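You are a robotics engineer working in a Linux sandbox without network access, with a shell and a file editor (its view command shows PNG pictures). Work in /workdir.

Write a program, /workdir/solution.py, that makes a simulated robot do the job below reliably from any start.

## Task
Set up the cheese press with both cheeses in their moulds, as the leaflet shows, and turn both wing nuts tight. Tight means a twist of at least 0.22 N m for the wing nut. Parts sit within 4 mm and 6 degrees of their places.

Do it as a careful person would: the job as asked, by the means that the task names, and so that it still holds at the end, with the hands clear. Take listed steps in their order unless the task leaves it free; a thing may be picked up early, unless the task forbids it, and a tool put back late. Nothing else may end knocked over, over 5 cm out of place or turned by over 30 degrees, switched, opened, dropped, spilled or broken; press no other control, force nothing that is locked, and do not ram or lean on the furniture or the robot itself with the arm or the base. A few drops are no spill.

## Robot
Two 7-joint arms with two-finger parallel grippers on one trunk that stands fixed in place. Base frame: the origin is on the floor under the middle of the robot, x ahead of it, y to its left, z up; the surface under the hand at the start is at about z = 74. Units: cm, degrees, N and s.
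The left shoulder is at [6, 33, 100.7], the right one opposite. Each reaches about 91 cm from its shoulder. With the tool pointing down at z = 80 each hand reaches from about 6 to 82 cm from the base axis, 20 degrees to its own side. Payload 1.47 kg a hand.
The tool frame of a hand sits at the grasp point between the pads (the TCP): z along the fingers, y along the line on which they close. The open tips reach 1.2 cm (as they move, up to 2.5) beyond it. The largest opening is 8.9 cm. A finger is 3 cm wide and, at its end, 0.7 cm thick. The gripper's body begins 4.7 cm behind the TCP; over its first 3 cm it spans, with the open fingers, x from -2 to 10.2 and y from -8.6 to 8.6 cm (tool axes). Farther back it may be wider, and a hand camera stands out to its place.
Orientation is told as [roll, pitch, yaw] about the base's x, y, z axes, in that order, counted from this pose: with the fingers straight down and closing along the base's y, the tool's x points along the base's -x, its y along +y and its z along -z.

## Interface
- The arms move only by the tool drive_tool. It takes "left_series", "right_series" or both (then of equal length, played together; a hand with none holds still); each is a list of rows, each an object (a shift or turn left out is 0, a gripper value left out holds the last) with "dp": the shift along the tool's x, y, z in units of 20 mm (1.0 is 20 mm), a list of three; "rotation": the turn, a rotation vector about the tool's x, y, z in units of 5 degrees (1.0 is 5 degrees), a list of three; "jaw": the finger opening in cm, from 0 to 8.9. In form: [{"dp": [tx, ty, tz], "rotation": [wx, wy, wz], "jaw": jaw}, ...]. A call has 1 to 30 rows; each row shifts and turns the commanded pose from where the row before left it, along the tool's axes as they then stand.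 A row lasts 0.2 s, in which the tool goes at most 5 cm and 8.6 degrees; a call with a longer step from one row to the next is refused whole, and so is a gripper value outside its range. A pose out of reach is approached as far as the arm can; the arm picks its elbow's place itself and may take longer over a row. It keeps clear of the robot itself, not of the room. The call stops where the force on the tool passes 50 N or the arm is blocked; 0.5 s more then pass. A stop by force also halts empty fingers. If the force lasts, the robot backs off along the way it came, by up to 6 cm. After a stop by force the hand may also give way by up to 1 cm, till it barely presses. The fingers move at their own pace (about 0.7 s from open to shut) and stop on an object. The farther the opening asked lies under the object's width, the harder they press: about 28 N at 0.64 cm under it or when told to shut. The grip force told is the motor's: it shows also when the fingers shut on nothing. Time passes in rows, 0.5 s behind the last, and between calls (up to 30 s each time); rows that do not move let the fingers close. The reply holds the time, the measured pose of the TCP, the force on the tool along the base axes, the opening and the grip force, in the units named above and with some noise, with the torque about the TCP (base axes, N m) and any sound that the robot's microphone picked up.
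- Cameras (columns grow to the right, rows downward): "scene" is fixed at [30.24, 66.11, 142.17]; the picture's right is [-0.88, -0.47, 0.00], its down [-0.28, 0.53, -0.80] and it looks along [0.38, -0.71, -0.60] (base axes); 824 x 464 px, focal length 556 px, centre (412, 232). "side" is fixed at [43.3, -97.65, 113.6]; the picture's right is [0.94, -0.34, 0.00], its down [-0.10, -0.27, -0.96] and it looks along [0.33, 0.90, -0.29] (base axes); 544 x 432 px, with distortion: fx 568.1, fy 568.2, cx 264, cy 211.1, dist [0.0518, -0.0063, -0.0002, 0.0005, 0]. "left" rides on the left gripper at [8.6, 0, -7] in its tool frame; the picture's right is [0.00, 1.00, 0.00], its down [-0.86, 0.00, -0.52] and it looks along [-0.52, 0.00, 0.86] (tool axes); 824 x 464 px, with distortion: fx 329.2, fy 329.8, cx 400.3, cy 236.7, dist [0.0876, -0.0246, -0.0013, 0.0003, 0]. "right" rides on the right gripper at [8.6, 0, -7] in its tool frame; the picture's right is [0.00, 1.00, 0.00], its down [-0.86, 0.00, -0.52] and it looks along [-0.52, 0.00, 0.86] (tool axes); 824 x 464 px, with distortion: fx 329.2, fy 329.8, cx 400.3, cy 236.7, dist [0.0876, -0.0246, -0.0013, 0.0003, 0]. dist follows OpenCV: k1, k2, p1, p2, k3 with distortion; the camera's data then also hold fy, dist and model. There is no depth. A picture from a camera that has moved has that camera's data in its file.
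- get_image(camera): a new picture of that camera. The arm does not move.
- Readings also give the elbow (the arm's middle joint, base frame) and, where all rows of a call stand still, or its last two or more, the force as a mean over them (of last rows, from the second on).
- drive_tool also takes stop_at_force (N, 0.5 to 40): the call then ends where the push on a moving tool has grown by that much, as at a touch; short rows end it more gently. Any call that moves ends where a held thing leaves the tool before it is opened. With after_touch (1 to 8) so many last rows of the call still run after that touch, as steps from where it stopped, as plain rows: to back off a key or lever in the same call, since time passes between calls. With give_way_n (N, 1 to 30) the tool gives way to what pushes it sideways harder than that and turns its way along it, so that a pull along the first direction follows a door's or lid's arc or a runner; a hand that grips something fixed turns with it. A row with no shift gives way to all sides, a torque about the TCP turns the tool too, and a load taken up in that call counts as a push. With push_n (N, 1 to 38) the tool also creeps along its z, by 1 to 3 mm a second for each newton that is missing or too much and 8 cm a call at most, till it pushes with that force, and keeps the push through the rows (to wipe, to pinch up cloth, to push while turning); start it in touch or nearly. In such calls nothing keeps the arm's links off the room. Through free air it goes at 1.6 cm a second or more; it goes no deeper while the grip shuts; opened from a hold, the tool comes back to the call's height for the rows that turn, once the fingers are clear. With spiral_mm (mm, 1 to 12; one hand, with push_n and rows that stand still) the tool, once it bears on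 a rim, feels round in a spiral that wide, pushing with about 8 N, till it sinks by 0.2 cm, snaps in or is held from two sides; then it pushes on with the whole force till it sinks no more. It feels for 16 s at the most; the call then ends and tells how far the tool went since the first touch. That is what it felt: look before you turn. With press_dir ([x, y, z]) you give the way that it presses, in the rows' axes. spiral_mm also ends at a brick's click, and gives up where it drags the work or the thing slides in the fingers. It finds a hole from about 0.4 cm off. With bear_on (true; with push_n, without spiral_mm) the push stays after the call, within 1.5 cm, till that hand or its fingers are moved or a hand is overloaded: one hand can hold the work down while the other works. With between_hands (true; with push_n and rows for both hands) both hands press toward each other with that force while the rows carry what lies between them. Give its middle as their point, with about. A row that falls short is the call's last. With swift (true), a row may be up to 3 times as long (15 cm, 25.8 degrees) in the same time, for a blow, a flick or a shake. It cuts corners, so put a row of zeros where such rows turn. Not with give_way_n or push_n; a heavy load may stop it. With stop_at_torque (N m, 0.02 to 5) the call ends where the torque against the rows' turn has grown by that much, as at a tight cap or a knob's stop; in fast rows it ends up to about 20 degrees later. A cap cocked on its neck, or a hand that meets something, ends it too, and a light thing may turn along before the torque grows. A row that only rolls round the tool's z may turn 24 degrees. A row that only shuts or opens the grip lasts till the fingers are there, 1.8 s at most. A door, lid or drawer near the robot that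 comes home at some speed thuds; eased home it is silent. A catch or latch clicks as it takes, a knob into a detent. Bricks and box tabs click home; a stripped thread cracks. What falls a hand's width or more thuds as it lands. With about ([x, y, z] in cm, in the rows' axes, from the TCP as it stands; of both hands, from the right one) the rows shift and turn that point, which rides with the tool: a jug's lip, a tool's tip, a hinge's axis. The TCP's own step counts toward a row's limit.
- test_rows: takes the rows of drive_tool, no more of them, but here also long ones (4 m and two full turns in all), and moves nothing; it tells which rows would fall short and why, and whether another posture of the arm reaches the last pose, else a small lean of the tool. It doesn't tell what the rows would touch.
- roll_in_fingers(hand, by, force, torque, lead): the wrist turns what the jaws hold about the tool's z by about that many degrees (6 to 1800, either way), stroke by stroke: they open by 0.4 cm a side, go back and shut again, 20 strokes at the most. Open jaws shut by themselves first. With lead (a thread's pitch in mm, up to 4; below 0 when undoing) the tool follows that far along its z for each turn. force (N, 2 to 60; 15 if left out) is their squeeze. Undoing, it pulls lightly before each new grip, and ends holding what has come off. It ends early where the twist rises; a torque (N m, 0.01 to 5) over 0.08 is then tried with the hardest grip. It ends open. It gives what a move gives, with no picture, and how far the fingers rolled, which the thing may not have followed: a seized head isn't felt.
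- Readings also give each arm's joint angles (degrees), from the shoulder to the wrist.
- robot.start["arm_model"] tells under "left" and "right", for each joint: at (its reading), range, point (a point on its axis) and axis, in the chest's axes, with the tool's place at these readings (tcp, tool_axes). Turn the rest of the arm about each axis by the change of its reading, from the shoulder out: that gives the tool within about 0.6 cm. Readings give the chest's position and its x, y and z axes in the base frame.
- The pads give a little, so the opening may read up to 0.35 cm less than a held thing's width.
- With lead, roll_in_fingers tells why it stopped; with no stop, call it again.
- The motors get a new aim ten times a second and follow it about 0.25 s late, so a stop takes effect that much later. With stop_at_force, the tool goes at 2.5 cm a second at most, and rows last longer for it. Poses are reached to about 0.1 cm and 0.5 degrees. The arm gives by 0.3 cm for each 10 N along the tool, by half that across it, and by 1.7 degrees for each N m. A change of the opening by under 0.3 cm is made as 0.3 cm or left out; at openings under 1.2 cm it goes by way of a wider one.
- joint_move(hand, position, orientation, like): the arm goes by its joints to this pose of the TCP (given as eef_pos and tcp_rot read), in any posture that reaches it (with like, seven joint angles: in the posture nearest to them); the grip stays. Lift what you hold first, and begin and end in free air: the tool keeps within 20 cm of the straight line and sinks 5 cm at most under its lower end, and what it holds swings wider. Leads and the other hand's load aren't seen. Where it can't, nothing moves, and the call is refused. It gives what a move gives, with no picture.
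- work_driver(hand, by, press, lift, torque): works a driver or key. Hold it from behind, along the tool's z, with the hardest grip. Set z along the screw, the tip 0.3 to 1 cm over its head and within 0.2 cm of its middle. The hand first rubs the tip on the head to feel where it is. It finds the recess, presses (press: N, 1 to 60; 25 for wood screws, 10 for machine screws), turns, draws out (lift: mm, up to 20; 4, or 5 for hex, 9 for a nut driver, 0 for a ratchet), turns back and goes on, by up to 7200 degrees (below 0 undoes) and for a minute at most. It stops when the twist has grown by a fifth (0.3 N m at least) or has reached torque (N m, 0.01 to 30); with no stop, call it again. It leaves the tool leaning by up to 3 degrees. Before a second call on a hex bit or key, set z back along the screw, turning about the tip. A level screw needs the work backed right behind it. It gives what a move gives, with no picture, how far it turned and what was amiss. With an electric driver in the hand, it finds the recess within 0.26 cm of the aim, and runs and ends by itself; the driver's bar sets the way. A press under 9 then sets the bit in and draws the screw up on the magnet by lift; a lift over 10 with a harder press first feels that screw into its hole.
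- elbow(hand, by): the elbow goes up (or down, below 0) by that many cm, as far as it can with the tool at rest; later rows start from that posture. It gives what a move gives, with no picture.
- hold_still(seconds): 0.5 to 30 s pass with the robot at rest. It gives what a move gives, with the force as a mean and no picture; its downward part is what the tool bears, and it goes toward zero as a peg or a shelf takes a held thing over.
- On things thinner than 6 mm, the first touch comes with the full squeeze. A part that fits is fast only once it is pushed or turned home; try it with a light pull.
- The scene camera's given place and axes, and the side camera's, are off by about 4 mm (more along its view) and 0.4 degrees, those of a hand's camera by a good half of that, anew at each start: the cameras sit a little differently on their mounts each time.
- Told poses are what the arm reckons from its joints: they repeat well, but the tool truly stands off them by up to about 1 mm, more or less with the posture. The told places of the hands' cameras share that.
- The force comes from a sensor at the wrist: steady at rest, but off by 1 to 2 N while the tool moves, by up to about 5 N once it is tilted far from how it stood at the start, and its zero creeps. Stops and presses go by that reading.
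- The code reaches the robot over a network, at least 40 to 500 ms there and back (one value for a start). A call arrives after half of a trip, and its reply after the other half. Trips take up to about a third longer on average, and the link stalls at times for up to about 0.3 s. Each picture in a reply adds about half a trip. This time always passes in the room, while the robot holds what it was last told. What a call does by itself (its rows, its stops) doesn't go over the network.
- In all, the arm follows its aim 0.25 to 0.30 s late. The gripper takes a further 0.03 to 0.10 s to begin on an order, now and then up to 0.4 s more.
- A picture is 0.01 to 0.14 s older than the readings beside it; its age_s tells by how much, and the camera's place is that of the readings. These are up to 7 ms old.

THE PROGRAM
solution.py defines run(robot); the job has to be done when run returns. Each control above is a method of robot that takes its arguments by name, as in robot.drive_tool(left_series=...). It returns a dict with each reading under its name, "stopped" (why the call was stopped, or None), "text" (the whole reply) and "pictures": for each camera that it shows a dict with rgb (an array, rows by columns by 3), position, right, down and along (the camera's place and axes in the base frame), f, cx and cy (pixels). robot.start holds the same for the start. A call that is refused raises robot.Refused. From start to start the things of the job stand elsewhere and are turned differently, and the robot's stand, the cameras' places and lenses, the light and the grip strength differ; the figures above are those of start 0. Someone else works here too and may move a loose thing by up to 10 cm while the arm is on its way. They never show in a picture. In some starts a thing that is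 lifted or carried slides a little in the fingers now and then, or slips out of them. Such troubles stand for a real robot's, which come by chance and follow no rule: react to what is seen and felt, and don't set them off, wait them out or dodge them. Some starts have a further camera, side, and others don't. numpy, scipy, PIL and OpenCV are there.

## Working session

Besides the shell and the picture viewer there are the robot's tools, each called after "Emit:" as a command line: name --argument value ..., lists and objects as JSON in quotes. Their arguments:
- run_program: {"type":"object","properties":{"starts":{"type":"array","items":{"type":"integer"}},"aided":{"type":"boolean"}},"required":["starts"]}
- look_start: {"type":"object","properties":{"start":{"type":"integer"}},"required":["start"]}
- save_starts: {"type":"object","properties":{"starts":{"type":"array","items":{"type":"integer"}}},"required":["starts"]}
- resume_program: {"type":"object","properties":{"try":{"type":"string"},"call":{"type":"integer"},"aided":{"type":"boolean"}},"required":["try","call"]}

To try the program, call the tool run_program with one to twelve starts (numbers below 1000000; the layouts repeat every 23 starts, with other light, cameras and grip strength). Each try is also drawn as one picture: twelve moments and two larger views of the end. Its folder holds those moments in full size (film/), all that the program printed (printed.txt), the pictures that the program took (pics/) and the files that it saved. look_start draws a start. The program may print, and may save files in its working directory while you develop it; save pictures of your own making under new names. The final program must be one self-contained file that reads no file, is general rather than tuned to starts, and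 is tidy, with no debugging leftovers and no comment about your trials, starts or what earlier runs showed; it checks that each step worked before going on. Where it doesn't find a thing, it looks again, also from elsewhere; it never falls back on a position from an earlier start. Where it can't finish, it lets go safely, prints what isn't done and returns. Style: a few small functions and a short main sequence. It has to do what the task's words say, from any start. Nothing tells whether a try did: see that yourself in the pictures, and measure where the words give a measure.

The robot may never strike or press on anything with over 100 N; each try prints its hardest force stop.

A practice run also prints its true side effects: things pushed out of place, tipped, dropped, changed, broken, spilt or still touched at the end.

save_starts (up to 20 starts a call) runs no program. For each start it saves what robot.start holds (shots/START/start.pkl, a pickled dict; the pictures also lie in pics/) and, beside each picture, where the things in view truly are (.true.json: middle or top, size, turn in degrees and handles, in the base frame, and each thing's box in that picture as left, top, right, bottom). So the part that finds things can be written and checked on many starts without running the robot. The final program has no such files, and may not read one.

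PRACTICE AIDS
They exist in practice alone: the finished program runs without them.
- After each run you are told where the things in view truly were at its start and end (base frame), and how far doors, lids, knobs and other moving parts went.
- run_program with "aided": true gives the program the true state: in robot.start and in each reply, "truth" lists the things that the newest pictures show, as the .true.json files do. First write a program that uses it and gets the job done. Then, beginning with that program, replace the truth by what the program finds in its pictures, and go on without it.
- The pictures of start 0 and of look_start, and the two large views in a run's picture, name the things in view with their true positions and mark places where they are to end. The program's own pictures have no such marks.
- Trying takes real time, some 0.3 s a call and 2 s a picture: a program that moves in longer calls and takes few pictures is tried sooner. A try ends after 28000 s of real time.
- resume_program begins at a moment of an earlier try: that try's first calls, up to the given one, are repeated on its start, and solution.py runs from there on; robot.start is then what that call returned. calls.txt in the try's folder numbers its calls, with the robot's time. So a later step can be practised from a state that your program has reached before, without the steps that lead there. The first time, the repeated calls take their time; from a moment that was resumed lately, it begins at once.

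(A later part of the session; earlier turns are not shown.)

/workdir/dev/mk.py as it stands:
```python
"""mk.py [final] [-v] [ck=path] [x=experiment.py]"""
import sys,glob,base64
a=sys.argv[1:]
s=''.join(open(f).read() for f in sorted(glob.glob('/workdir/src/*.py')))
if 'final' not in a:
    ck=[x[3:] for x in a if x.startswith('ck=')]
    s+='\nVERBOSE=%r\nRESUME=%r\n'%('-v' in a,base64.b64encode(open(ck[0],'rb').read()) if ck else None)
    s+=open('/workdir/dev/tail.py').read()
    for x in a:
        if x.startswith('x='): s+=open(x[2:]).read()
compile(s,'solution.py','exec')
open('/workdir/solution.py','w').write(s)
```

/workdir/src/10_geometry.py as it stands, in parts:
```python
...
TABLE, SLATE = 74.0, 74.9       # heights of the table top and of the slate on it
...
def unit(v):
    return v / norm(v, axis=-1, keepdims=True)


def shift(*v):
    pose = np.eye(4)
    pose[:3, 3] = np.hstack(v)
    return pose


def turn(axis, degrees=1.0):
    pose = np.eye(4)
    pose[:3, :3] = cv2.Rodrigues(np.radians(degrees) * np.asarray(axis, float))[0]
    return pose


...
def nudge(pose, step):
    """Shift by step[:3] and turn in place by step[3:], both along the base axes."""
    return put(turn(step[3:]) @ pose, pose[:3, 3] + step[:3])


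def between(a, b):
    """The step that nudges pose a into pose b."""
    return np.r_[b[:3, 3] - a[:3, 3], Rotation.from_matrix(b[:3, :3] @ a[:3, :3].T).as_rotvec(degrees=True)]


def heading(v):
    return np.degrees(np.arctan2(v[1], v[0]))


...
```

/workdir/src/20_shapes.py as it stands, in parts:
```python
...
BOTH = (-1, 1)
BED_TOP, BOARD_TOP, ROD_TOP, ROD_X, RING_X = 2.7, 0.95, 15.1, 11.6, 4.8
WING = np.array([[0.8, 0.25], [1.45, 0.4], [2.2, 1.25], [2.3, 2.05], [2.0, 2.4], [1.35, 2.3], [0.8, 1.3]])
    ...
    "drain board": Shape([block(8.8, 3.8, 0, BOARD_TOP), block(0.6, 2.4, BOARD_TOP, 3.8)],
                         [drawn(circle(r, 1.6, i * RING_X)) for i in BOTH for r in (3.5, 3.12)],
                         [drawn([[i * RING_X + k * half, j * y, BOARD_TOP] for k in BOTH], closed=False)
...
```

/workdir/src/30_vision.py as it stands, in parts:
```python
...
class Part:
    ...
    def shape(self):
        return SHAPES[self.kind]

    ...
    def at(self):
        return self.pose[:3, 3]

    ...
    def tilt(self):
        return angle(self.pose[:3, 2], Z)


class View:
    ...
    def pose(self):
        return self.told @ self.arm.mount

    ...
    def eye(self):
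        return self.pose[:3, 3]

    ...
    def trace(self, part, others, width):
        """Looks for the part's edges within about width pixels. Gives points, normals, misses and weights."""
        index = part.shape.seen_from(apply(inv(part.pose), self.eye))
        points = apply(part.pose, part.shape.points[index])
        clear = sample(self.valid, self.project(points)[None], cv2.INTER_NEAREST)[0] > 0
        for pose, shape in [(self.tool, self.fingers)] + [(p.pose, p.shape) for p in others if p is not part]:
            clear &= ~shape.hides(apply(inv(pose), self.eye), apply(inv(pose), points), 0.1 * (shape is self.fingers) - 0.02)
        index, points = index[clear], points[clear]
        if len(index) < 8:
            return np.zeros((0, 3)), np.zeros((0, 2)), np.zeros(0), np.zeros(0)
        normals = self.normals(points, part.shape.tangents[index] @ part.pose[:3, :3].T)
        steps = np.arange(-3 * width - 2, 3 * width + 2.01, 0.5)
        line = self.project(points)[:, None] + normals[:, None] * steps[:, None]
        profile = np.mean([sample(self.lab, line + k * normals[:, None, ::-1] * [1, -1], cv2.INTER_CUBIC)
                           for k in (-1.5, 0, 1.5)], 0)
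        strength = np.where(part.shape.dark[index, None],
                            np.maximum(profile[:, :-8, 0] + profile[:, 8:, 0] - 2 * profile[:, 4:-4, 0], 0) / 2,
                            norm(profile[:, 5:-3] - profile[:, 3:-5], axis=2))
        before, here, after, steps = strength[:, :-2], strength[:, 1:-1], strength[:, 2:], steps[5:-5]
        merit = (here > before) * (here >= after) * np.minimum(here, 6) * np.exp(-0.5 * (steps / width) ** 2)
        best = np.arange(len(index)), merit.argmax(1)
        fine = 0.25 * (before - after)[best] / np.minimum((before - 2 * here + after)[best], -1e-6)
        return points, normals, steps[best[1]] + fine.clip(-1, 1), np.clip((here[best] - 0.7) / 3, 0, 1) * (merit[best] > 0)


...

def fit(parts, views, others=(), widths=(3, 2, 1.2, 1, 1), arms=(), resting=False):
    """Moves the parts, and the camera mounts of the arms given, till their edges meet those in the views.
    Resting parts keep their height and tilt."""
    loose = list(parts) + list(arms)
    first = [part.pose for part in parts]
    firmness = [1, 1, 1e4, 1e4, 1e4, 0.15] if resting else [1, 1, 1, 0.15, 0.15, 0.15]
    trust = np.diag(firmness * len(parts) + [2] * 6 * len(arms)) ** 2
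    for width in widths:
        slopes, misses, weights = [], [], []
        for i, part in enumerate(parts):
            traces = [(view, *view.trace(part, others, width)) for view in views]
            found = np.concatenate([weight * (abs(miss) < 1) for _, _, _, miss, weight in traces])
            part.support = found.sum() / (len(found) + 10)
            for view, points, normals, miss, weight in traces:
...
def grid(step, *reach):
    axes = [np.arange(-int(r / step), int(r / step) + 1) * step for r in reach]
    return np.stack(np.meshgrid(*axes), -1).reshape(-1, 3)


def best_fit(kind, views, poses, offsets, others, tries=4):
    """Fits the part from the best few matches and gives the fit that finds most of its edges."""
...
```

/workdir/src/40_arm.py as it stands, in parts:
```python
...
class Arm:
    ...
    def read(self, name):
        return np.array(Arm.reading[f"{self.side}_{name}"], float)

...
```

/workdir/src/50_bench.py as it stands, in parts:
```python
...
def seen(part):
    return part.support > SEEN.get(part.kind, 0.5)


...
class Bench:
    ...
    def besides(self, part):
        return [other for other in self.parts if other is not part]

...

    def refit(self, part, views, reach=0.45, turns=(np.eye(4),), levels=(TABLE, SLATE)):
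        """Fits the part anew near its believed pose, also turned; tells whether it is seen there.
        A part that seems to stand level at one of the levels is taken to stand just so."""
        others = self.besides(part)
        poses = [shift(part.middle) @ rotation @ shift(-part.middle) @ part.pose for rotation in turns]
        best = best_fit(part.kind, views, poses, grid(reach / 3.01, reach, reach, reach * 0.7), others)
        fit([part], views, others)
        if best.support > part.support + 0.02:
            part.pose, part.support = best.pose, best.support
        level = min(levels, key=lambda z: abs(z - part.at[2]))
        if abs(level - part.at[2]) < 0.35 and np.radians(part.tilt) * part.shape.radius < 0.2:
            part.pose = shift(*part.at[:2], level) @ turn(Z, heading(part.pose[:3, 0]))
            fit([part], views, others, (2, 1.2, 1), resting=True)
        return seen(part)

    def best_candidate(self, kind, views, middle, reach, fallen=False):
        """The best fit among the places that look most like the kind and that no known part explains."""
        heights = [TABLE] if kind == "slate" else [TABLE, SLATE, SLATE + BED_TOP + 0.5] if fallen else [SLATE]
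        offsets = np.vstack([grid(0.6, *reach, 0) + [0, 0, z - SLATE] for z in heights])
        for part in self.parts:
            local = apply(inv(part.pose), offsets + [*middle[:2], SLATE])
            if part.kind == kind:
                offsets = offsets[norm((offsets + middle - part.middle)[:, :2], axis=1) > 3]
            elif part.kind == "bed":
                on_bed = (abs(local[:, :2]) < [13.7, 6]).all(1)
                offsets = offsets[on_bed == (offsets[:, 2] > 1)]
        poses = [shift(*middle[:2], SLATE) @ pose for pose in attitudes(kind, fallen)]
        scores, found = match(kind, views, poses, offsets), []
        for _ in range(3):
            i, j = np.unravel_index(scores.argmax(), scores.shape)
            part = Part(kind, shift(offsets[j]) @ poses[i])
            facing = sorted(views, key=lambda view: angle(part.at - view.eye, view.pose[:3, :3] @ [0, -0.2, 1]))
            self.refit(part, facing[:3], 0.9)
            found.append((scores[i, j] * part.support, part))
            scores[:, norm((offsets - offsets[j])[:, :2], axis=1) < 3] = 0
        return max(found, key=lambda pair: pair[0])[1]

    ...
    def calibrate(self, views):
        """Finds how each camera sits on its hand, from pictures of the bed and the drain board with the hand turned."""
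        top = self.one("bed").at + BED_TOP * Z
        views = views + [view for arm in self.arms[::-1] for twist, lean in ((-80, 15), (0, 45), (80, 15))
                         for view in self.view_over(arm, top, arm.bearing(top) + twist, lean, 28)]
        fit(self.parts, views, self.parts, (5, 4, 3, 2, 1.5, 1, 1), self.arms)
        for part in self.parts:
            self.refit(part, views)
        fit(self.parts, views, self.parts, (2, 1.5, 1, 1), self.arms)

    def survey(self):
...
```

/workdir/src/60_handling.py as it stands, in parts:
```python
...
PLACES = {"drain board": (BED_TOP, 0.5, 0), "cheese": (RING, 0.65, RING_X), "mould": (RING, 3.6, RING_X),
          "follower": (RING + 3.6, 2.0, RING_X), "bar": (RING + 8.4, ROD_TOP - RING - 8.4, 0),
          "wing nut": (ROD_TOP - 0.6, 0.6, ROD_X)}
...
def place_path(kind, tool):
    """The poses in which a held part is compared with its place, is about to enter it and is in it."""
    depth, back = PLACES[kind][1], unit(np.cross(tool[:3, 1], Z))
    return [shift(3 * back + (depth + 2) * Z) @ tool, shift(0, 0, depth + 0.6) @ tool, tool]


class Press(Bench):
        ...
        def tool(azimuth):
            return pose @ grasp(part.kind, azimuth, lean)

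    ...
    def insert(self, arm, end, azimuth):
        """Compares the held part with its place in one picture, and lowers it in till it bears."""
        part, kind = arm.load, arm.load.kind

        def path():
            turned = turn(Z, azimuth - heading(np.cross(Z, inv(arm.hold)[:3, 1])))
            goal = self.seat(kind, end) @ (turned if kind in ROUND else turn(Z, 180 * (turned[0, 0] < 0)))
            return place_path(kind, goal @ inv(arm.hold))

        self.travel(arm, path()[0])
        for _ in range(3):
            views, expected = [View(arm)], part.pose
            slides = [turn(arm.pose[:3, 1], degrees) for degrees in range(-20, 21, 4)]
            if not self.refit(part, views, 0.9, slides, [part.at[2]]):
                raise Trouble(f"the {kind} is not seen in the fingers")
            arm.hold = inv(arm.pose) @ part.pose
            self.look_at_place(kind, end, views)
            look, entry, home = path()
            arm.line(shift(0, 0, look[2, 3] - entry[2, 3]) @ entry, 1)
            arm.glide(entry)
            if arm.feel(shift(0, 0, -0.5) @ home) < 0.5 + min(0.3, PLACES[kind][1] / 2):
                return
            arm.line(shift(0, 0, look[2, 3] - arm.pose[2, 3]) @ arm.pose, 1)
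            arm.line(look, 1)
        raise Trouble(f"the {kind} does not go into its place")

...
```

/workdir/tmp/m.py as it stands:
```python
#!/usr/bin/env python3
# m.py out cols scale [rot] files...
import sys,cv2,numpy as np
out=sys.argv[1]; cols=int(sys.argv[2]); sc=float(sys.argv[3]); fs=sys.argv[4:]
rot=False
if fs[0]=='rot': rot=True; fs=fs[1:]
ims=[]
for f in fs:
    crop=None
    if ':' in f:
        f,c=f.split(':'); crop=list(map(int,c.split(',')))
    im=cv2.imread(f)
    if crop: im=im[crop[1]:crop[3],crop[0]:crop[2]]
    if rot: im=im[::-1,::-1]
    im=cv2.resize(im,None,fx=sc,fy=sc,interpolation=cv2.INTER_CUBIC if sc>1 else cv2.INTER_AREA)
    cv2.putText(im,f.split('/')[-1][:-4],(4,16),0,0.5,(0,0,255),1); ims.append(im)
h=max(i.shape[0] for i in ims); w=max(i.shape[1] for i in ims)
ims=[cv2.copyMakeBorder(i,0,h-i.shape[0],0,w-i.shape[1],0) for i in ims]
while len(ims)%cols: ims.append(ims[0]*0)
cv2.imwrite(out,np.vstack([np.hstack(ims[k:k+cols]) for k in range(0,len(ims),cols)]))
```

```bash
cd /workdir; cut -c1-200 runs/011_start0/log.txt | grep -v "^ *[0-9]* *[0-9]* *\. joint" | tail -42; ls runs/011_start0; python3 tmp/m.py tmp/a.png 2 0.7 runs/011_start0/v*.jpg
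```

```text
  31    58  candidate follower [ 74.67 -29.49  74.9 ] y0.9 t0.0 s0.81 err [0.17 0.01 0.  ] yaw 0.0 tilt 0
  31    58  candidate follower [ 63.92 -30.8   74.9 ] y0.6 t0.0 s0.73 err [0.12 0.   0.  ] yaw 0.0 tilt 0
  31    58  candidate bar [ 77.62 -41.01  75.21] y163.5 t3.0 s0.89 err [0.13 0.03 0.31] yaw 0.5 tilt 0
  31    58  candidate wing nut [ 52.14 -24.5   76.01] y83.9 t87.5 s0.79 err [ 0.13 -0.03  0.27] yaw 0.9 tilt 90
  31    58  candidate wing nut [47.11  7.87 74.85] y-30.4 t88.7 s0.72 err [-0.   -0.06 -0.02] yaw 0.6 tilt 90
  31    58  == drain board 0
  31    58    plan right [50.12 -3.71 75.02] (25, 270, 270)
  31    58    pick
  32    58      . drive r {} [36.02, -42.01, 106.01] gap 2.81 0.0 F [0.5, 0.2, 0.3] T [-0.01, 0.08, 0.0]  
  35    82      . drive r {} [49.99, -4.55, 88.16] gap 2.81 0.0 F [0.5, -0.2, 0.6] T [-0.02, 0.08, 0.02]  
  36    86      . drive r {'stop_at_force': 7} [49.98, -4.58, 83.19] gap 2.81 0.0 F [0.7, 0.0, -0.2] T [0.0, 0.09, 0.02]  
  37    88      refit drain board [50.1  -3.68 74.9 ] y170.6 t0.0 s0.54 err [0.   0.02 0.  ] yaw -0.4 tilt 0
  38    88      . drive r {} [49.9, -4.52, 83.15] gap 2.81 0.2 F [-0.1, -0.3, 0.1] T [0.03, 0.0, -0.01]  
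  39    90      . drive r {'stop_at_force': 7} [50.01, -4.52, 79.59] gap 2.81 0.1 F [0.5, -0.5, 0.5] T [0.04, 0.07, 0.03]  
  40    93      . drive r {} [50.01, -4.52, 79.6] gap 1.21 27.6 F [0.6, -0.2, 0.9] T [-0.05, 0.09, 0.03]  
  41    94      . drive r {} [49.91, -4.58, 83.14] gap 1.21 28.1 F [0.4, -0.3, -1.1] T [0.01, 0.05, 0.01]  
  41    96    insert
  42    96      . drive r {} [49.9, -4.5, 99.5] gap 1.21 28.2 F [0.4, 0.1, -1.5] T [-0.01, 0.06, 0.01]  
  44   102      . drive r {} [64.14, -10.87, 89.79] gap 1.21 27.9 F [0.3, -0.4, -0.8] T [0.06, 0.08, 0.03]  
  45   104      . drive r {'stop_at_force': 7} [64.11, -10.84, 84.87] gap 1.21 28.2 F [0.2, -0.6, -0.8] T [0.07, 0.08, 0.05]  
  46   107      refit drain board [ 65.02 -10.82  80.17] y87.3 t0.0 s0.43 err [ 0.02  0.18 -0.03] yaw 0.3 tilt 0
  46   107      TROUBLE in insert the drain board is not seen in the fingers
  46   107  Traceback (most recent call last):
  File "solution.py", line 1026, in run
    try: (EXPERIMENT if 'EXPERIMENT' in globals() else final_run)(robot)
         ~~~~~~~~~~~~~~~~~~~~~~~~~~~~~~~~~~~~~~~~~~~~~~~~~~~~~~~~^^^^^^^
  File "solution.py", line 942, in run
    press.fit_part(kind, end)
    ~~~~~~~~~~~~~~^^^^^^^^^^^
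  File "solution.py", line 979, in f
    try: r=inner(s,*a,**k)
           ~~~~~^^^^^^^^^^
  File "solution.py", line 927, in fit_part
    self.insert(arm, end, putting)
    ~~~~~~~~~~~^^^^^^^^^^^^^^^^^^^
  File "solution.py", line 979, in f
    try: r=inner(s,*a,**k)
           ~~~~~^^^^^^^^^^
  File "solution.py", line 904, in insert
    raise Trouble(f"the {kind} is not seen in the fingers")
<run_path>.Trouble: the drain board is not seen in the fingers

calls.txt
ck0031.pkl
film
film.png
log.txt
pics
printed.txt
solution.py
v0037.jpg
v0046.jpg
views.pkl
```

View /workdir/tmp/a.png

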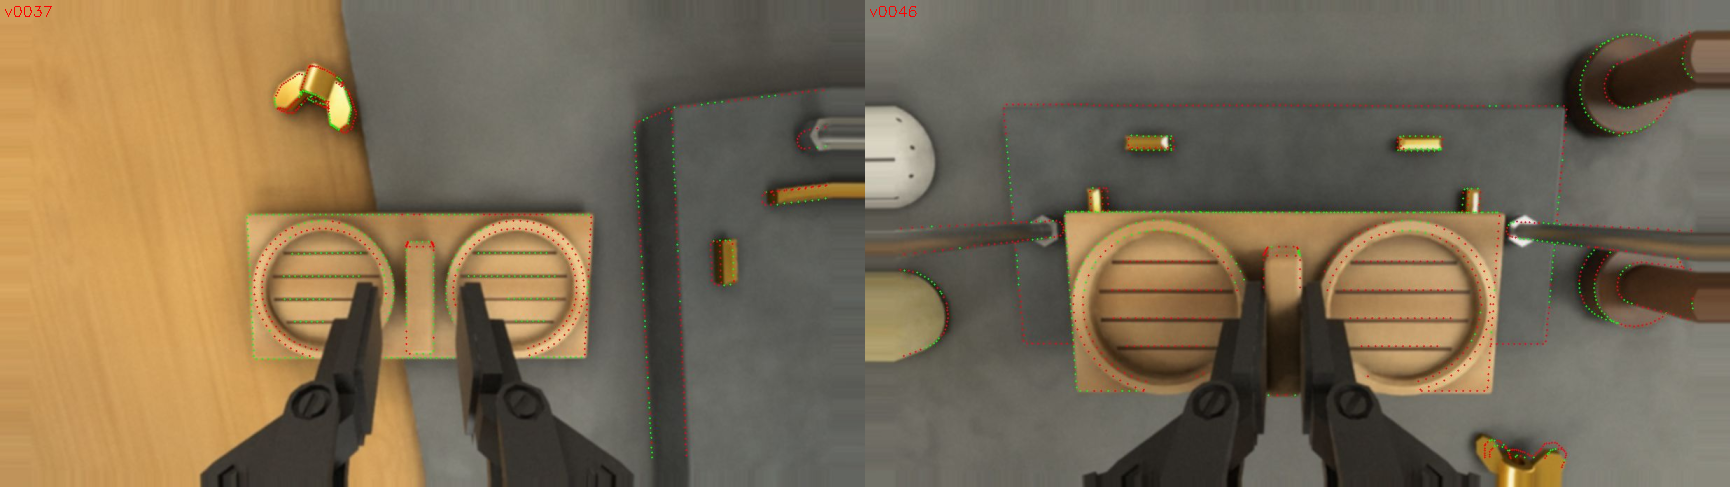

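```bash
cd /workdir && python3 - <<'E'
import cv2
a=cv2.imread('runs/011_start0/v0046.jpg'); b=cv2.imread('runs/011_start0/v0037.jpg')
cv2.imwrite('tmp/a.png',cv2.vconcat([cv2.resize(a[170:580,190:1000],None,fx=2,fy=2,interpolation=cv2.INTER_CUBIC),cv2.resize(b[290:530,330:870],None,fx=3,fy=3,interpolation=cv2.INTER_CUBIC)]))
E
```

```text
(no output)
```

View /workdir/tmp/a.png

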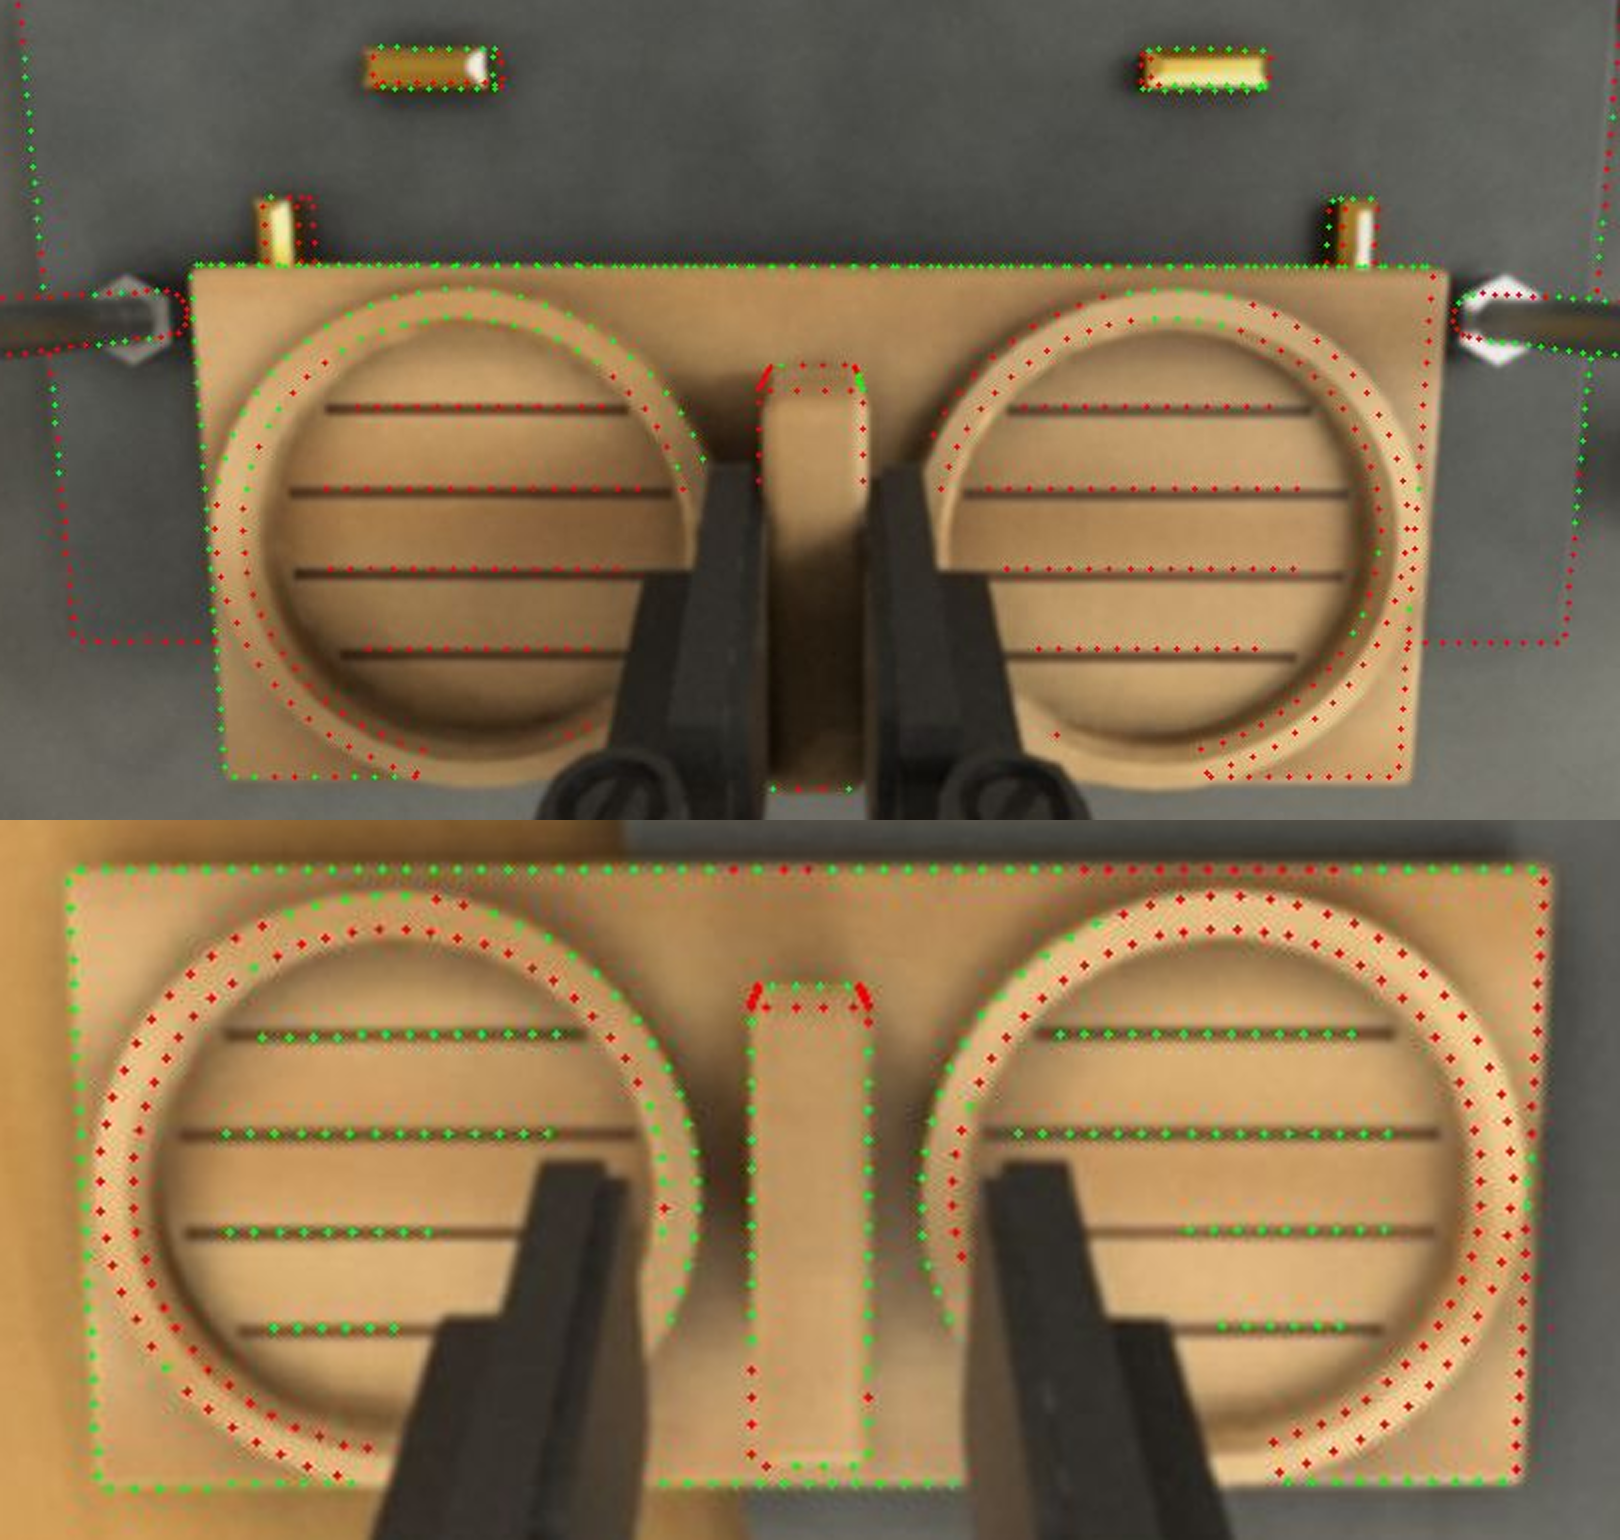

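```bash
cd /workdir && cat > dev/ed.py <<'E'
def sub(path, old, new, count=1):
    path='/workdir/'+path
    s=open(path).read()
    assert old in s, (path, old)
    open(path,'w').write(s.replace(old,new,count))
E
python3 - <<'E'
exec(open('/workdir/dev/ed.py').read())
sub('src/30_vision.py','''        """Looks for the part's edges within about width pixels. Gives points, normals, misses and weights."""
''','''        """Looks for the part's edges within about width pixels. Gives points, normals, misses and weights.
        Close by, where a pixel is finer than the shapes are true, coarser pixels are counted."""
''')
sub('src/30_vision.py','''        steps = np.arange(-3 * width - 2, 3 * width + 2.01, 0.5)
''','''        coarse = max(1, 26 / np.median(norm(points - self.eye, axis=1)))
        width *= coarse
        steps = np.arange(-3 * width - 2, 3 * width + 2.01, 0.5)
''')
sub('src/30_vision.py','''        return points, normals, steps[best[1]] + fine.clip(-1, 1), np.clip((here[best] - 0.7) / 3, 0, 1) * (merit[best] > 0)
''','''        weights = np.clip((here[best] - 0.7) / 3, 0, 1) * (merit[best] > 0)
        return points, normals / coarse, (steps[best[1]] + fine.clip(-1, 1)) / coarse, weights
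''')
sub('src/30_vision.py','[1, 1, 1e4, 1e4, 1e4, 0.15]','[1, 1, 25, 1e3, 1e3, 0.15]')
sub('src/20_shapes.py','(3.5, 3.12)','(3.5, 3.02)')
sub('src/20_shapes.py','= 2.7, 0.95,','= 2.7, 1.0,')
E
python3 dev/mk.py -v ck=runs/011_start0/ck0031.pkl
```

```text
(no output)
```

Emit:
resume_program --try "011_start0" --call 31 --aided true

```text
start 0: the program ran to its end; ended at 169 s after 54 calls; force stops 0; side effects: cp cheese1 is still touched; picture: runs/012_start0/film.png
truly, at the start (base frame, cm): press bed middle [67.9, -11.1, 82.4], turned 87.0 degrees; drain board middle [50.1, -3.7, 76.8], turned -9.0 degrees; cheese mould middle [73.0, 11.3, 77.7], turned 93.0 degrees; small round cheese middle [64.0, 11.5, 76.7], turned -90.0 degrees; follower middle [74.5, -29.5, 77.3], turned -90.0 degrees; cheese mould middle [81.7, 26.1, 77.7], turned -3.0 degrees; small round cheese middle [63.1, 28.0, 76.7], turned -120.0 degrees; follower middle [63.8, -30.8, 77.3], turned -68.0 degrees; press bar middle [77.5, -41.0, 75.7], turned -17.0 degrees; wing nut middle [46.5, 6.9, 74.9], turned -31.0 degrees; wing nut middle [53.2, -24.6, 75.8], turned 83.0 degrees; cheese press parts board middle [65.5, -9.5, 74.4], turned -90.0 degrees
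truly, at the end (base frame, cm): press bed middle [67.9, -11.1, 82.4], turned 87.0 degrees; drain board middle [67.8, -11.1, 79.5], turned -93.0 degrees; cheese mould middle [73.0, 11.3, 77.7], turned 93.0 degrees; small round cheese middle [64.0, 11.5, 76.7], turned -90.0 degrees; follower middle [74.5, -29.5, 77.3], turned -90.0 degrees; cheese mould middle [81.7, 26.1, 77.7], turned -3.0 degrees; small round cheese middle [64.6, -16.7, 82.8], turned -108.0 degrees; follower middle [63.8, -30.8, 77.3], turned -68.0 degrees; press bar middle [77.5, -41.0, 75.7], turned -17.0 degrees; wing nut middle [46.5, 6.9, 74.9], turned -31.0 degrees; wing nut middle [53.3, -24.3, 75.8], turned 83.0 degrees; cheese press parts board middle [65.5, -9.5, 74.4], turned -90.0 degrees; cheese press leaflet middle [93.0, -9.8, 87.3], turned -89.0 degrees; sponge middle [58.5, -75.5, 89.6]
85 trouble insert the cheese does not go into its place
Traceback (most recent call last):
  File "solution.py", line 1030, in run
    try: (EXPERIMENT if 'EXPERIMENT' in globals() else final_run)(robot)
         ~~~~~~~~~~~~~~~~~~~~~~~~~~~~~~~~~~~~~~~~~~~~~~~~~~~~~~~~^^^^^^^
  File "solution.py", line 946, in run
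    press.fit_part(kind, end)
    ~~~~~~~~~~~~~~^^^^^^^^^^^
  File "solution.py", line 983, in f
    try: r=inner(s,*a,**k)
           ~~~~~^^^^^^^^^^
  File "solution.py", line 931, in fit_part
    self.insert(arm, end, putting)
    ~~~~~~~~~~~^^^^^^^^^^^^^^^^^^^
  File "solution.py", line 983, in f
    try: r=inner(s,*a,**k)
           ~~~~~^^^^^^^^^^
  File "solution.py", line 918, in insert
    raise Trouble(f"the {kind} does not go into its place")
<run_path>.Trouble: the cheese does not go into its place

calls 85 sim 168.7 real 127
```

```bash
cd /workdir; cut -c1-210 runs/012_start0/log.txt | grep -v "^ *[0-9]* *[0-9]* *\. joint" | head -70 | tail -62;  python3 tmp/m.py tmp/a.png 3 0.5 runs/012_start0/v*.jpg
```

```text
  39    72      . drive r {'stop_at_force': 7} [50.0, -4.5, 79.75] gap 2.81 0.0 F [0.4, -0.2, 0.3] T [0.0, 0.06, 0.02]  
  40    74      . drive r {} [50.0, -4.51, 79.76] gap 1.21 27.7 F [0.7, -0.3, 0.2] T [0.09, 0.12, 0.05]  
  41    75      . drive r {} [49.95, -4.58, 83.2] gap 1.21 27.8 F [0.4, -0.4, -1.1] T [0.03, 0.06, 0.02]  
  41    77    insert
  42    77      . drive r {} [49.95, -4.66, 99.59] gap 1.21 28.0 F [0.6, -0.2, -1.1] T [0.0, 0.1, 0.03]  
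  44    82      . drive r {} [64.08, -10.95, 89.83] gap 1.21 27.5 F [0.1, -0.2, -0.7] T [0.02, 0.07, 0.02]  
  45    84      . drive r {'stop_at_force': 7} [64.11, -10.88, 84.89] gap 1.21 28.3 F [-0.1, -0.4, -0.4] T [0.05, 0.06, 0.03]  
  46    87      refit drain board [ 64.96 -10.89  80.17] y87.3 t0.0 s0.81 err [-0.04  0.11  0.17] yaw 0.3 tilt 0
  46    87      refit bed [ 67.88 -11.03  75.  ] y87.3 t0.0 s0.52 err [-0.02  0.07  0.15] yaw 0.3 tilt 0
  47    87      . drive r {} [67.0, -10.99, 84.86] gap 1.21 27.6 F [0.1, -0.2, -0.7] T [0.02, 0.06, 0.01]  
  48    90      . drive r {'stop_at_force': 7} [67.01, -11.0, 83.39] gap 1.21 27.8 F [0.0, -0.2, -0.6] T [0.03, 0.06, 0.03]  
  49    91      . drive r {'stop_at_force': 3} [66.96, -11.02, 82.49] gap 1.21 28.3 F [0.1, -0.5, 0.6] T [0.03, 0.08, 0.07] stopped in row 12 (right hand): the force on the tool changed by as much as 
  49    94      feel left 0.67 drain board [ 67.81 -11.04  77.77] y87.4 t0.1 s0.81 err [0.01 0.07 0.17] yaw 0.4 tilt 0
  49    94    release
  50    94      . drive r {} [66.96, -11.02, 82.49] gap 2.3 0.0 F [0.3, -0.5, 0.5] T [0.08, 0.09, 0.05]  
  51    95      . drive r {} [66.95, -11.08, 85.42] gap 2.3 0.3 F [0.0, -0.3, 0.0] T [0.03, 0.02, 0.02]  
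  51    97    check_seated
  52    97      refit drain board [ 67.84 -11.05  77.71] y87.3 t0.0 s0.82 err [0.04 0.05 0.11] yaw 0.3 tilt 0
  52    97      refit bed [ 67.89 -11.03  74.98] y87.2 t0.0 s0.55 err [-0.01  0.07  0.13] yaw 0.2 tilt 0
  52    97  == cheese -1
  52    97    plan left [63.1  28.01 74.9 ] (38, 0, 285)
  52    97    pick
  53    97      . drive l {} [36.01, 42.0, 106.02] gap 6.47 0.0 F [-0.1, -0.2, 0.0] T [0.03, 0.0, -0.01]  
  54   108      . drive r {} [66.97, -11.01, 99.46] gap 2.3 0.0 F [-0.1, -0.7, 0.5] T [0.08, 0.03, 0.06]  
  57   114      . drive l {} [61.96, 27.98, 87.75] gap 6.47 0.0 F [0.6, -0.1, 0.1] T [0.02, 0.1, 0.0]  
  58   116      . drive l {'stop_at_force': 7} [61.93, 28.06, 82.75] gap 6.47 0.1 F [0.8, 0.4, 0.2] T [-0.04, 0.13, -0.05]  
  59   119      refit cheese [63.22 28.28 75.16] y-0.4 t6.5 s0.89 err [0.03 0.1  0.25] yaw 0.0 tilt 0
  60   119      . drive l {} [61.58, 27.47, 82.89] gap 6.47 0.0 F [1.1, 0.1, 0.0] T [-0.01, 0.14, 0.0]  
  61   121      . drive l {'stop_at_force': 7} [61.88, 27.89, 78.9] gap 6.47 0.0 F [0.2, 0.3, 0.2] T [-0.04, 0.04, -0.03]  
  62   124      . drive l {} [61.86, 27.88, 78.91] gap 4.88 27.4 F [0.4, 0.5, 2.7] T [-0.08, 0.05, -0.03]  
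  63   125      . drive l {} [61.64, 27.6, 82.82] gap 4.88 28.0 F [0.8, 0.1, -0.1] T [-0.02, 0.17, -0.01]  
  63   127    insert
  64   127      . drive l {} [61.64, 27.46, 99.51] gap 4.88 27.5 F [0.8, 0.4, -1.0] T [-0.03, 0.07, -0.06]  
  66   133      . drive l {} [63.49, -16.77, 90.02] gap 4.88 28.0 F [0.7, 0.3, -0.5] T [-0.03, 0.12, -0.02]  
  67   135      . drive l {'stop_at_force': 7} [63.52, -16.75, 85.08] gap 4.88 27.9 F [0.9, 0.1, -0.6] T [-0.02, 0.15, 0.0]  
  68   138      refit cheese [ 64.64 -16.57  81.22] y13.2 t0.0 s0.74 err [0.04 0.03 0.22] yaw 0.0 tilt 7
  68   138      refit drain board [ 67.83 -11.18  77.61] y87.2 t0.0 s0.77 err [ 0.03 -0.08  0.01] yaw 0.2 tilt 0
  69   138      . drive l {} [66.43, -16.19, 85.12] gap 4.88 27.7 F [0.3, 0.5, -0.3] T [-0.08, 0.11, -0.07]  
  70   141      . drive l {'stop_at_force': 7} [66.42, -16.22, 83.74] gap 4.88 27.6 F [0.9, 0.3, -0.3] T [-0.04, 0.17, -0.03]  
  71   142      . drive l {'stop_at_force': 3} [66.48, -16.16, 82.95] gap 4.88 27.6 F [0.6, -0.3, 0.6] T [0.0, 0.07, -0.01] stopped in row 10 (left hand): the force on the tool changed by as much as  
  71   145      feel left 0.99 cheese [ 67.56 -15.99  79.08] y13.1 t0.5 s0.74 err [0.08 0.01 0.28] yaw 0.0 tilt 7
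  72   145      . drive l {} [66.46, -16.17, 85.06] gap 4.88 27.8 F [0.2, 0.3, -0.3] T [-0.03, 0.09, -0.03]  
  73   147      . drive l {} [63.59, -16.77, 85.08] gap 4.88 27.3 F [0.4, 0.3, -0.4] T [-0.04, 0.09, -0.04]  
  74   148      refit cheese [ 64.67 -16.58  81.18] y12.9 t0.0 s0.79 err [0.07 0.02 0.18] yaw 0.0 tilt 7
  74   148      refit drain board [ 67.82 -11.2   77.6 ] y87.2 t0.0 s0.76 err [ 0.02 -0.1  -0.  ] yaw 0.2 tilt 0
  75   148      . drive l {} [66.43, -16.22, 85.13] gap 4.88 28.1 F [0.4, 0.4, -0.7] T [-0.05, 0.08, -0.05]  
  76   150      . drive l {'stop_at_force': 7} [66.46, -16.11, 83.84] gap 4.88 27.8 F [0.7, 0.4, -0.4] T [-0.05, 0.12, -0.03]  
  77   152      . drive l {'stop_at_force': 3} [66.53, -16.14, 82.93] gap 4.88 27.9 F [1.0, -0.2, 0.9] T [0.01, 0.09, -0.01] stopped in row 12 (left hand): the force on the tool changed by as much as  
  77   155      feel left 0.93 cheese [ 67.6  -15.94  79.03] y13.0 t0.2 s0.79 err [0.01 0.05 0.23] yaw 0.0 tilt 7
  78   155      . drive l {} [66.55, -16.15, 85.21] gap 4.88 27.4 F [0.3, 0.1, -0.6] T [-0.01, 0.07, -0.03]  
  79   157      . drive l {} [63.56, -16.82, 85.14] gap 4.88 27.6 F [0.8, 0.1, -0.4] T [0.0, 0.16, 0.0]  
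  80   158      refit cheese [ 64.66 -16.62  81.2 ] y13.4 t0.0 s0.81 err [ 0.06 -0.02  0.2 ] yaw 0.0 tilt 7
  80   158      refit drain board [ 67.83 -11.19  77.59] y87.2 t0.0 s0.77 err [ 0.03 -0.09 -0.01] yaw 0.2 tilt 0
  81   158      . drive l {} [66.51, -16.16, 85.16] gap 4.88 27.7 F [0.6, 0.0, -0.2] T [-0.02, 0.14, 0.0]  
  82   161      . drive l {'stop_at_force': 7} [66.47, -16.19, 83.79] gap 4.88 27.3 F [0.6, 0.2, -0.4] T [-0.04, 0.13, -0.02]  
  83   162      . drive l {'stop_at_force': 3} [66.54, -16.2, 82.93] gap 4.88 27.7 F [0.2, 0.2, 1.0] T [-0.02, 0.05, -0.03] stopped in row 11 (left hand): the force on the tool changed by as much as  
  83   165      feel left 0.89 cheese [ 67.63 -15.99  78.99] y13.4 t0.3 s0.81 err [0.03 0.01 0.19] yaw 0.0 tilt 7
  84   165      . drive l {} [66.5, -16.16, 85.26] gap 4.88 27.8 F [0.5, -0.2, 0.0] T [0.01, 0.12, 0.01]  
  85   167      . drive l {} [63.56, -16.83, 85.08] gap 4.88 27.5 F [0.6, 0.0, -0.4] T [-0.01, 0.12, 0.0]  
  85   169      TROUBLE in insert the cheese does not go into its place
  85   169  Traceback (most recent call last):
  File "solution.py", line 1030, in run
```

View /workdir/tmp/a.png

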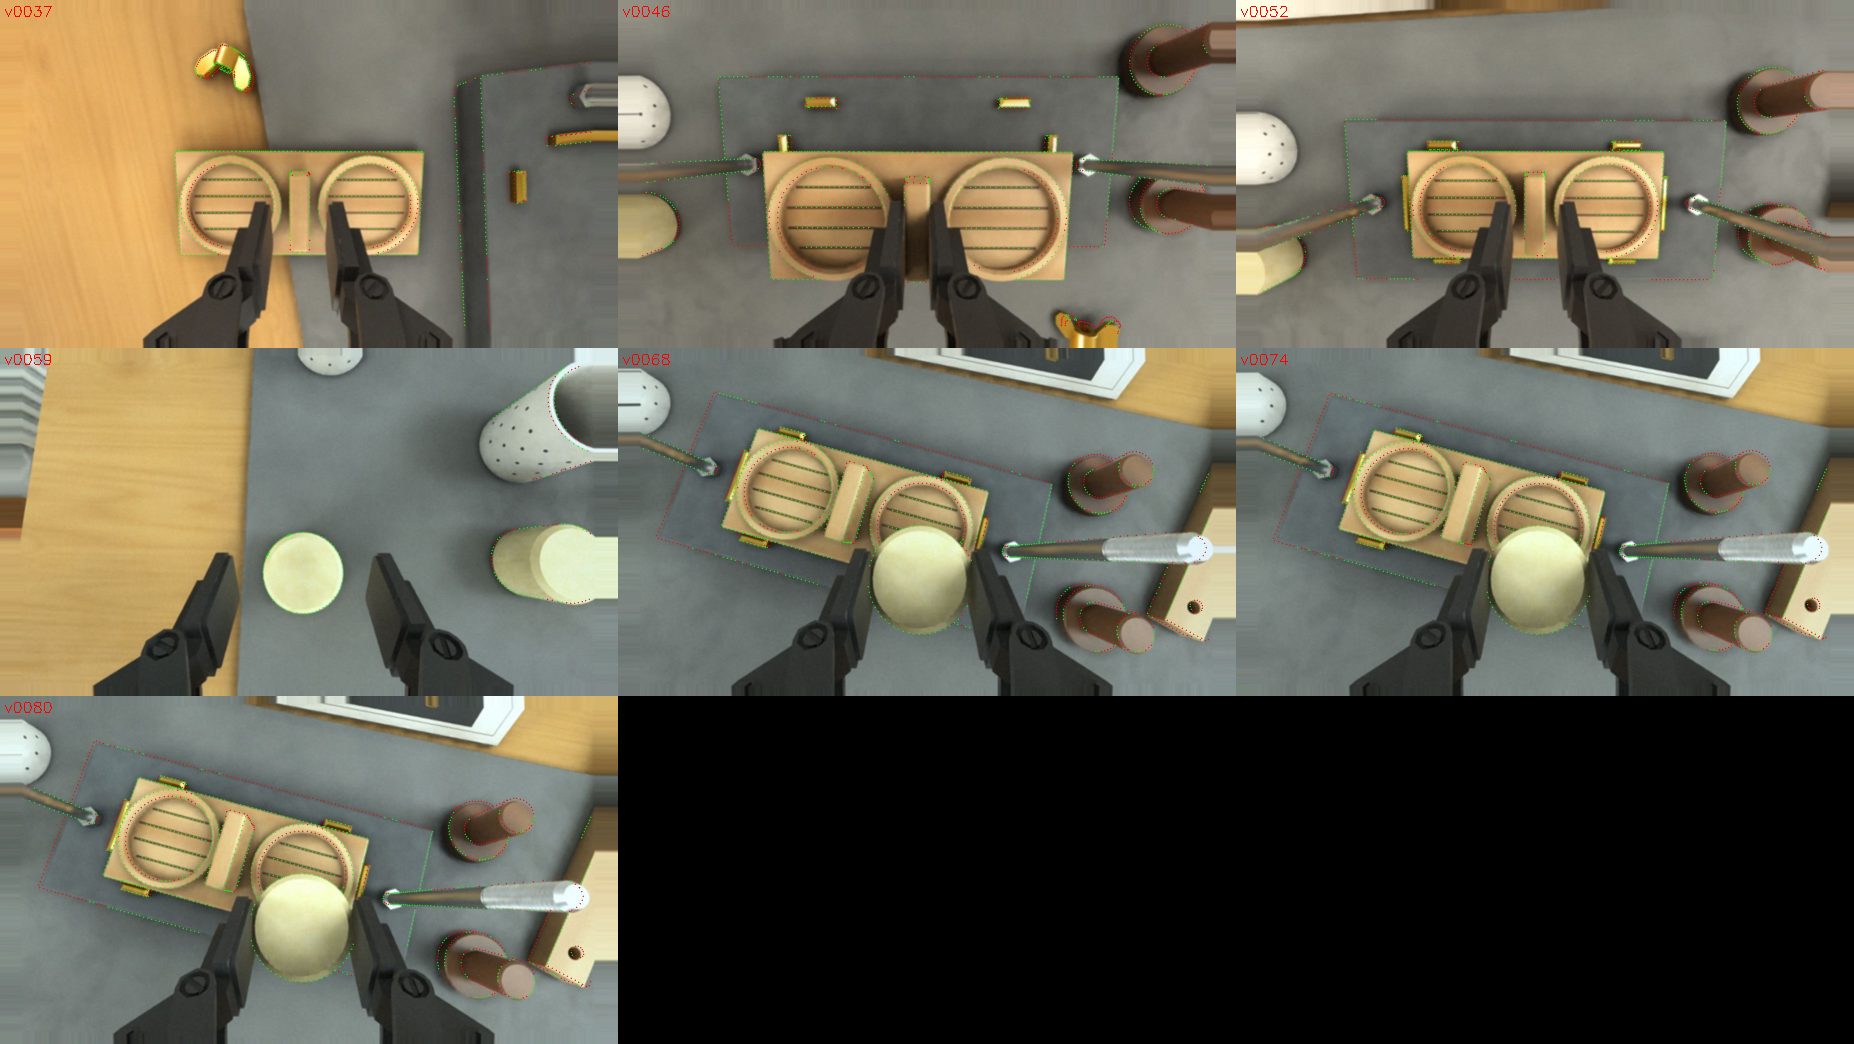

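```bash
cd /workdir && python3 - <<'E'
exec(open('/workdir/dev/ed.py').read())
sub('src/30_vision.py',''', arms=(), resting=False):
    """Moves the parts, and the camera mounts of the arms given, till their edges meet those in the views.
    Resting parts keep their height and tilt."""''',''', arms=(), resting=()):
    """Moves the parts, and the camera mounts of the arms given, till their edges meet those in the views.
    The resting ones keep their tilt and nearly their height."""''')
sub('src/30_vision.py','''    firmness = [1, 1, 25, 1e3, 1e3, 0.15] if resting else [1, 1, 1, 0.15, 0.15, 0.15]
    trust = np.diag(firmness * len(parts) + [2] * 6 * len(arms)) ** 2
''','''    firmness = [[1, 1, 25 * len(views), 1e3, 1e3, 0.15] if part in resting else [1, 1, 1, 0.15, 0.15, 0.15] for part in parts]
    trust = np.diag(np.ravel(firmness + [[2] * 6] * len(arms))) ** 2
''')
s=open('src/50_bench.py').read()
a=s.index('    def refit('); b=s.index('    def best_candidate')
s=s[:a]+'''    def refit(self, part, views, reach=0.45, turns=(np.eye(4),), levels=(TABLE, SLATE)):
        """Fits the part anew near its believed pose, also turned; tells whether it is seen there.
        It keeps its tilt and height, or stands on one of the levels, unless the views clearly show otherwise."""
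        others = self.besides(part)
        poses = [shift(part.middle) @ rotation @ shift(-part.middle) @ part.pose for rotation in turns]
        stayed = Part(part.kind, part.pose)
        fit([stayed], views, others)
        free = max(stayed, best_fit(part.kind, views, poses, grid(reach / 3.01, reach, reach, reach * 0.7), others),
                   key=lambda found: found.support)
        resting = Part(part.kind, part.pose)
        level = min(levels, key=lambda z: abs(z - part.at[2]))
        if abs(level - part.at[2]) < 0.35 and np.radians(part.tilt) * part.shape.radius < 0.4:
            resting.pose = shift(*part.at[:2], level) @ turn(Z, heading(part.pose[:3, 0]))
        height, moved = resting.at[2], between(resting.pose, free.pose)
        resting.pose = nudge(resting.pose, np.r_[(free.middle - resting.middle)[:2], 0, 0, 0, moved[5]])
        fit([resting], views, others, resting=[resting])
        if resting.support > free.support - 0.08 and abs(resting.at[2] - height) < 0.35:
            part.pose, part.support = shift(0, 0, height - resting.at[2]) @ resting.pose, resting.support
        else:
            part.pose, part.support = free.pose, free.support
        return seen(part)

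'''+s[b:]
open('src/50_bench.py','w').write(s)
sub('src/50_bench.py','''        fit(self.parts, views, self.parts, (5, 4, 3, 2, 1.5, 1, 1), self.arms)
        for part in self.parts:
            self.refit(part, views)
        fit(self.parts, views, self.parts, (2, 1.5, 1, 1), self.arms)
''','''        fit(self.parts, views, self.parts, (5, 4, 3, 2, 1.5, 1, 1), self.arms)
        for part in self.parts:
            self.refit(part, views)
        fit(self.parts, views, self.parts, (2, 1.5, 1, 1), self.arms, [part for part in self.parts if part.tilt < 0.1])
''')
sub('src/60_handling.py','''    depth, back = PLACES[kind][1], unit(np.cross(tool[:3, 1], Z))
    return [shift(3 * back + (depth + 2) * Z) @ tool,''','''    depth, aside = PLACES[kind][1], tool[:3, 1] * np.sign(-tool[0, 1]) if kind == "bar" else np.cross(tool[:3, 1], Z)
    return [shift(3.7 * unit(aside) + (depth + 2) * Z) @ tool,''')
sub('src/60_handling.py','''< 0.5 + min(0.3, PLACES[kind][1] / 2):''','''< 0.5 + min(0.5, PLACES[kind][1] * 0.6):''')
E
python3 dev/mk.py
```

```text
(no output)
```

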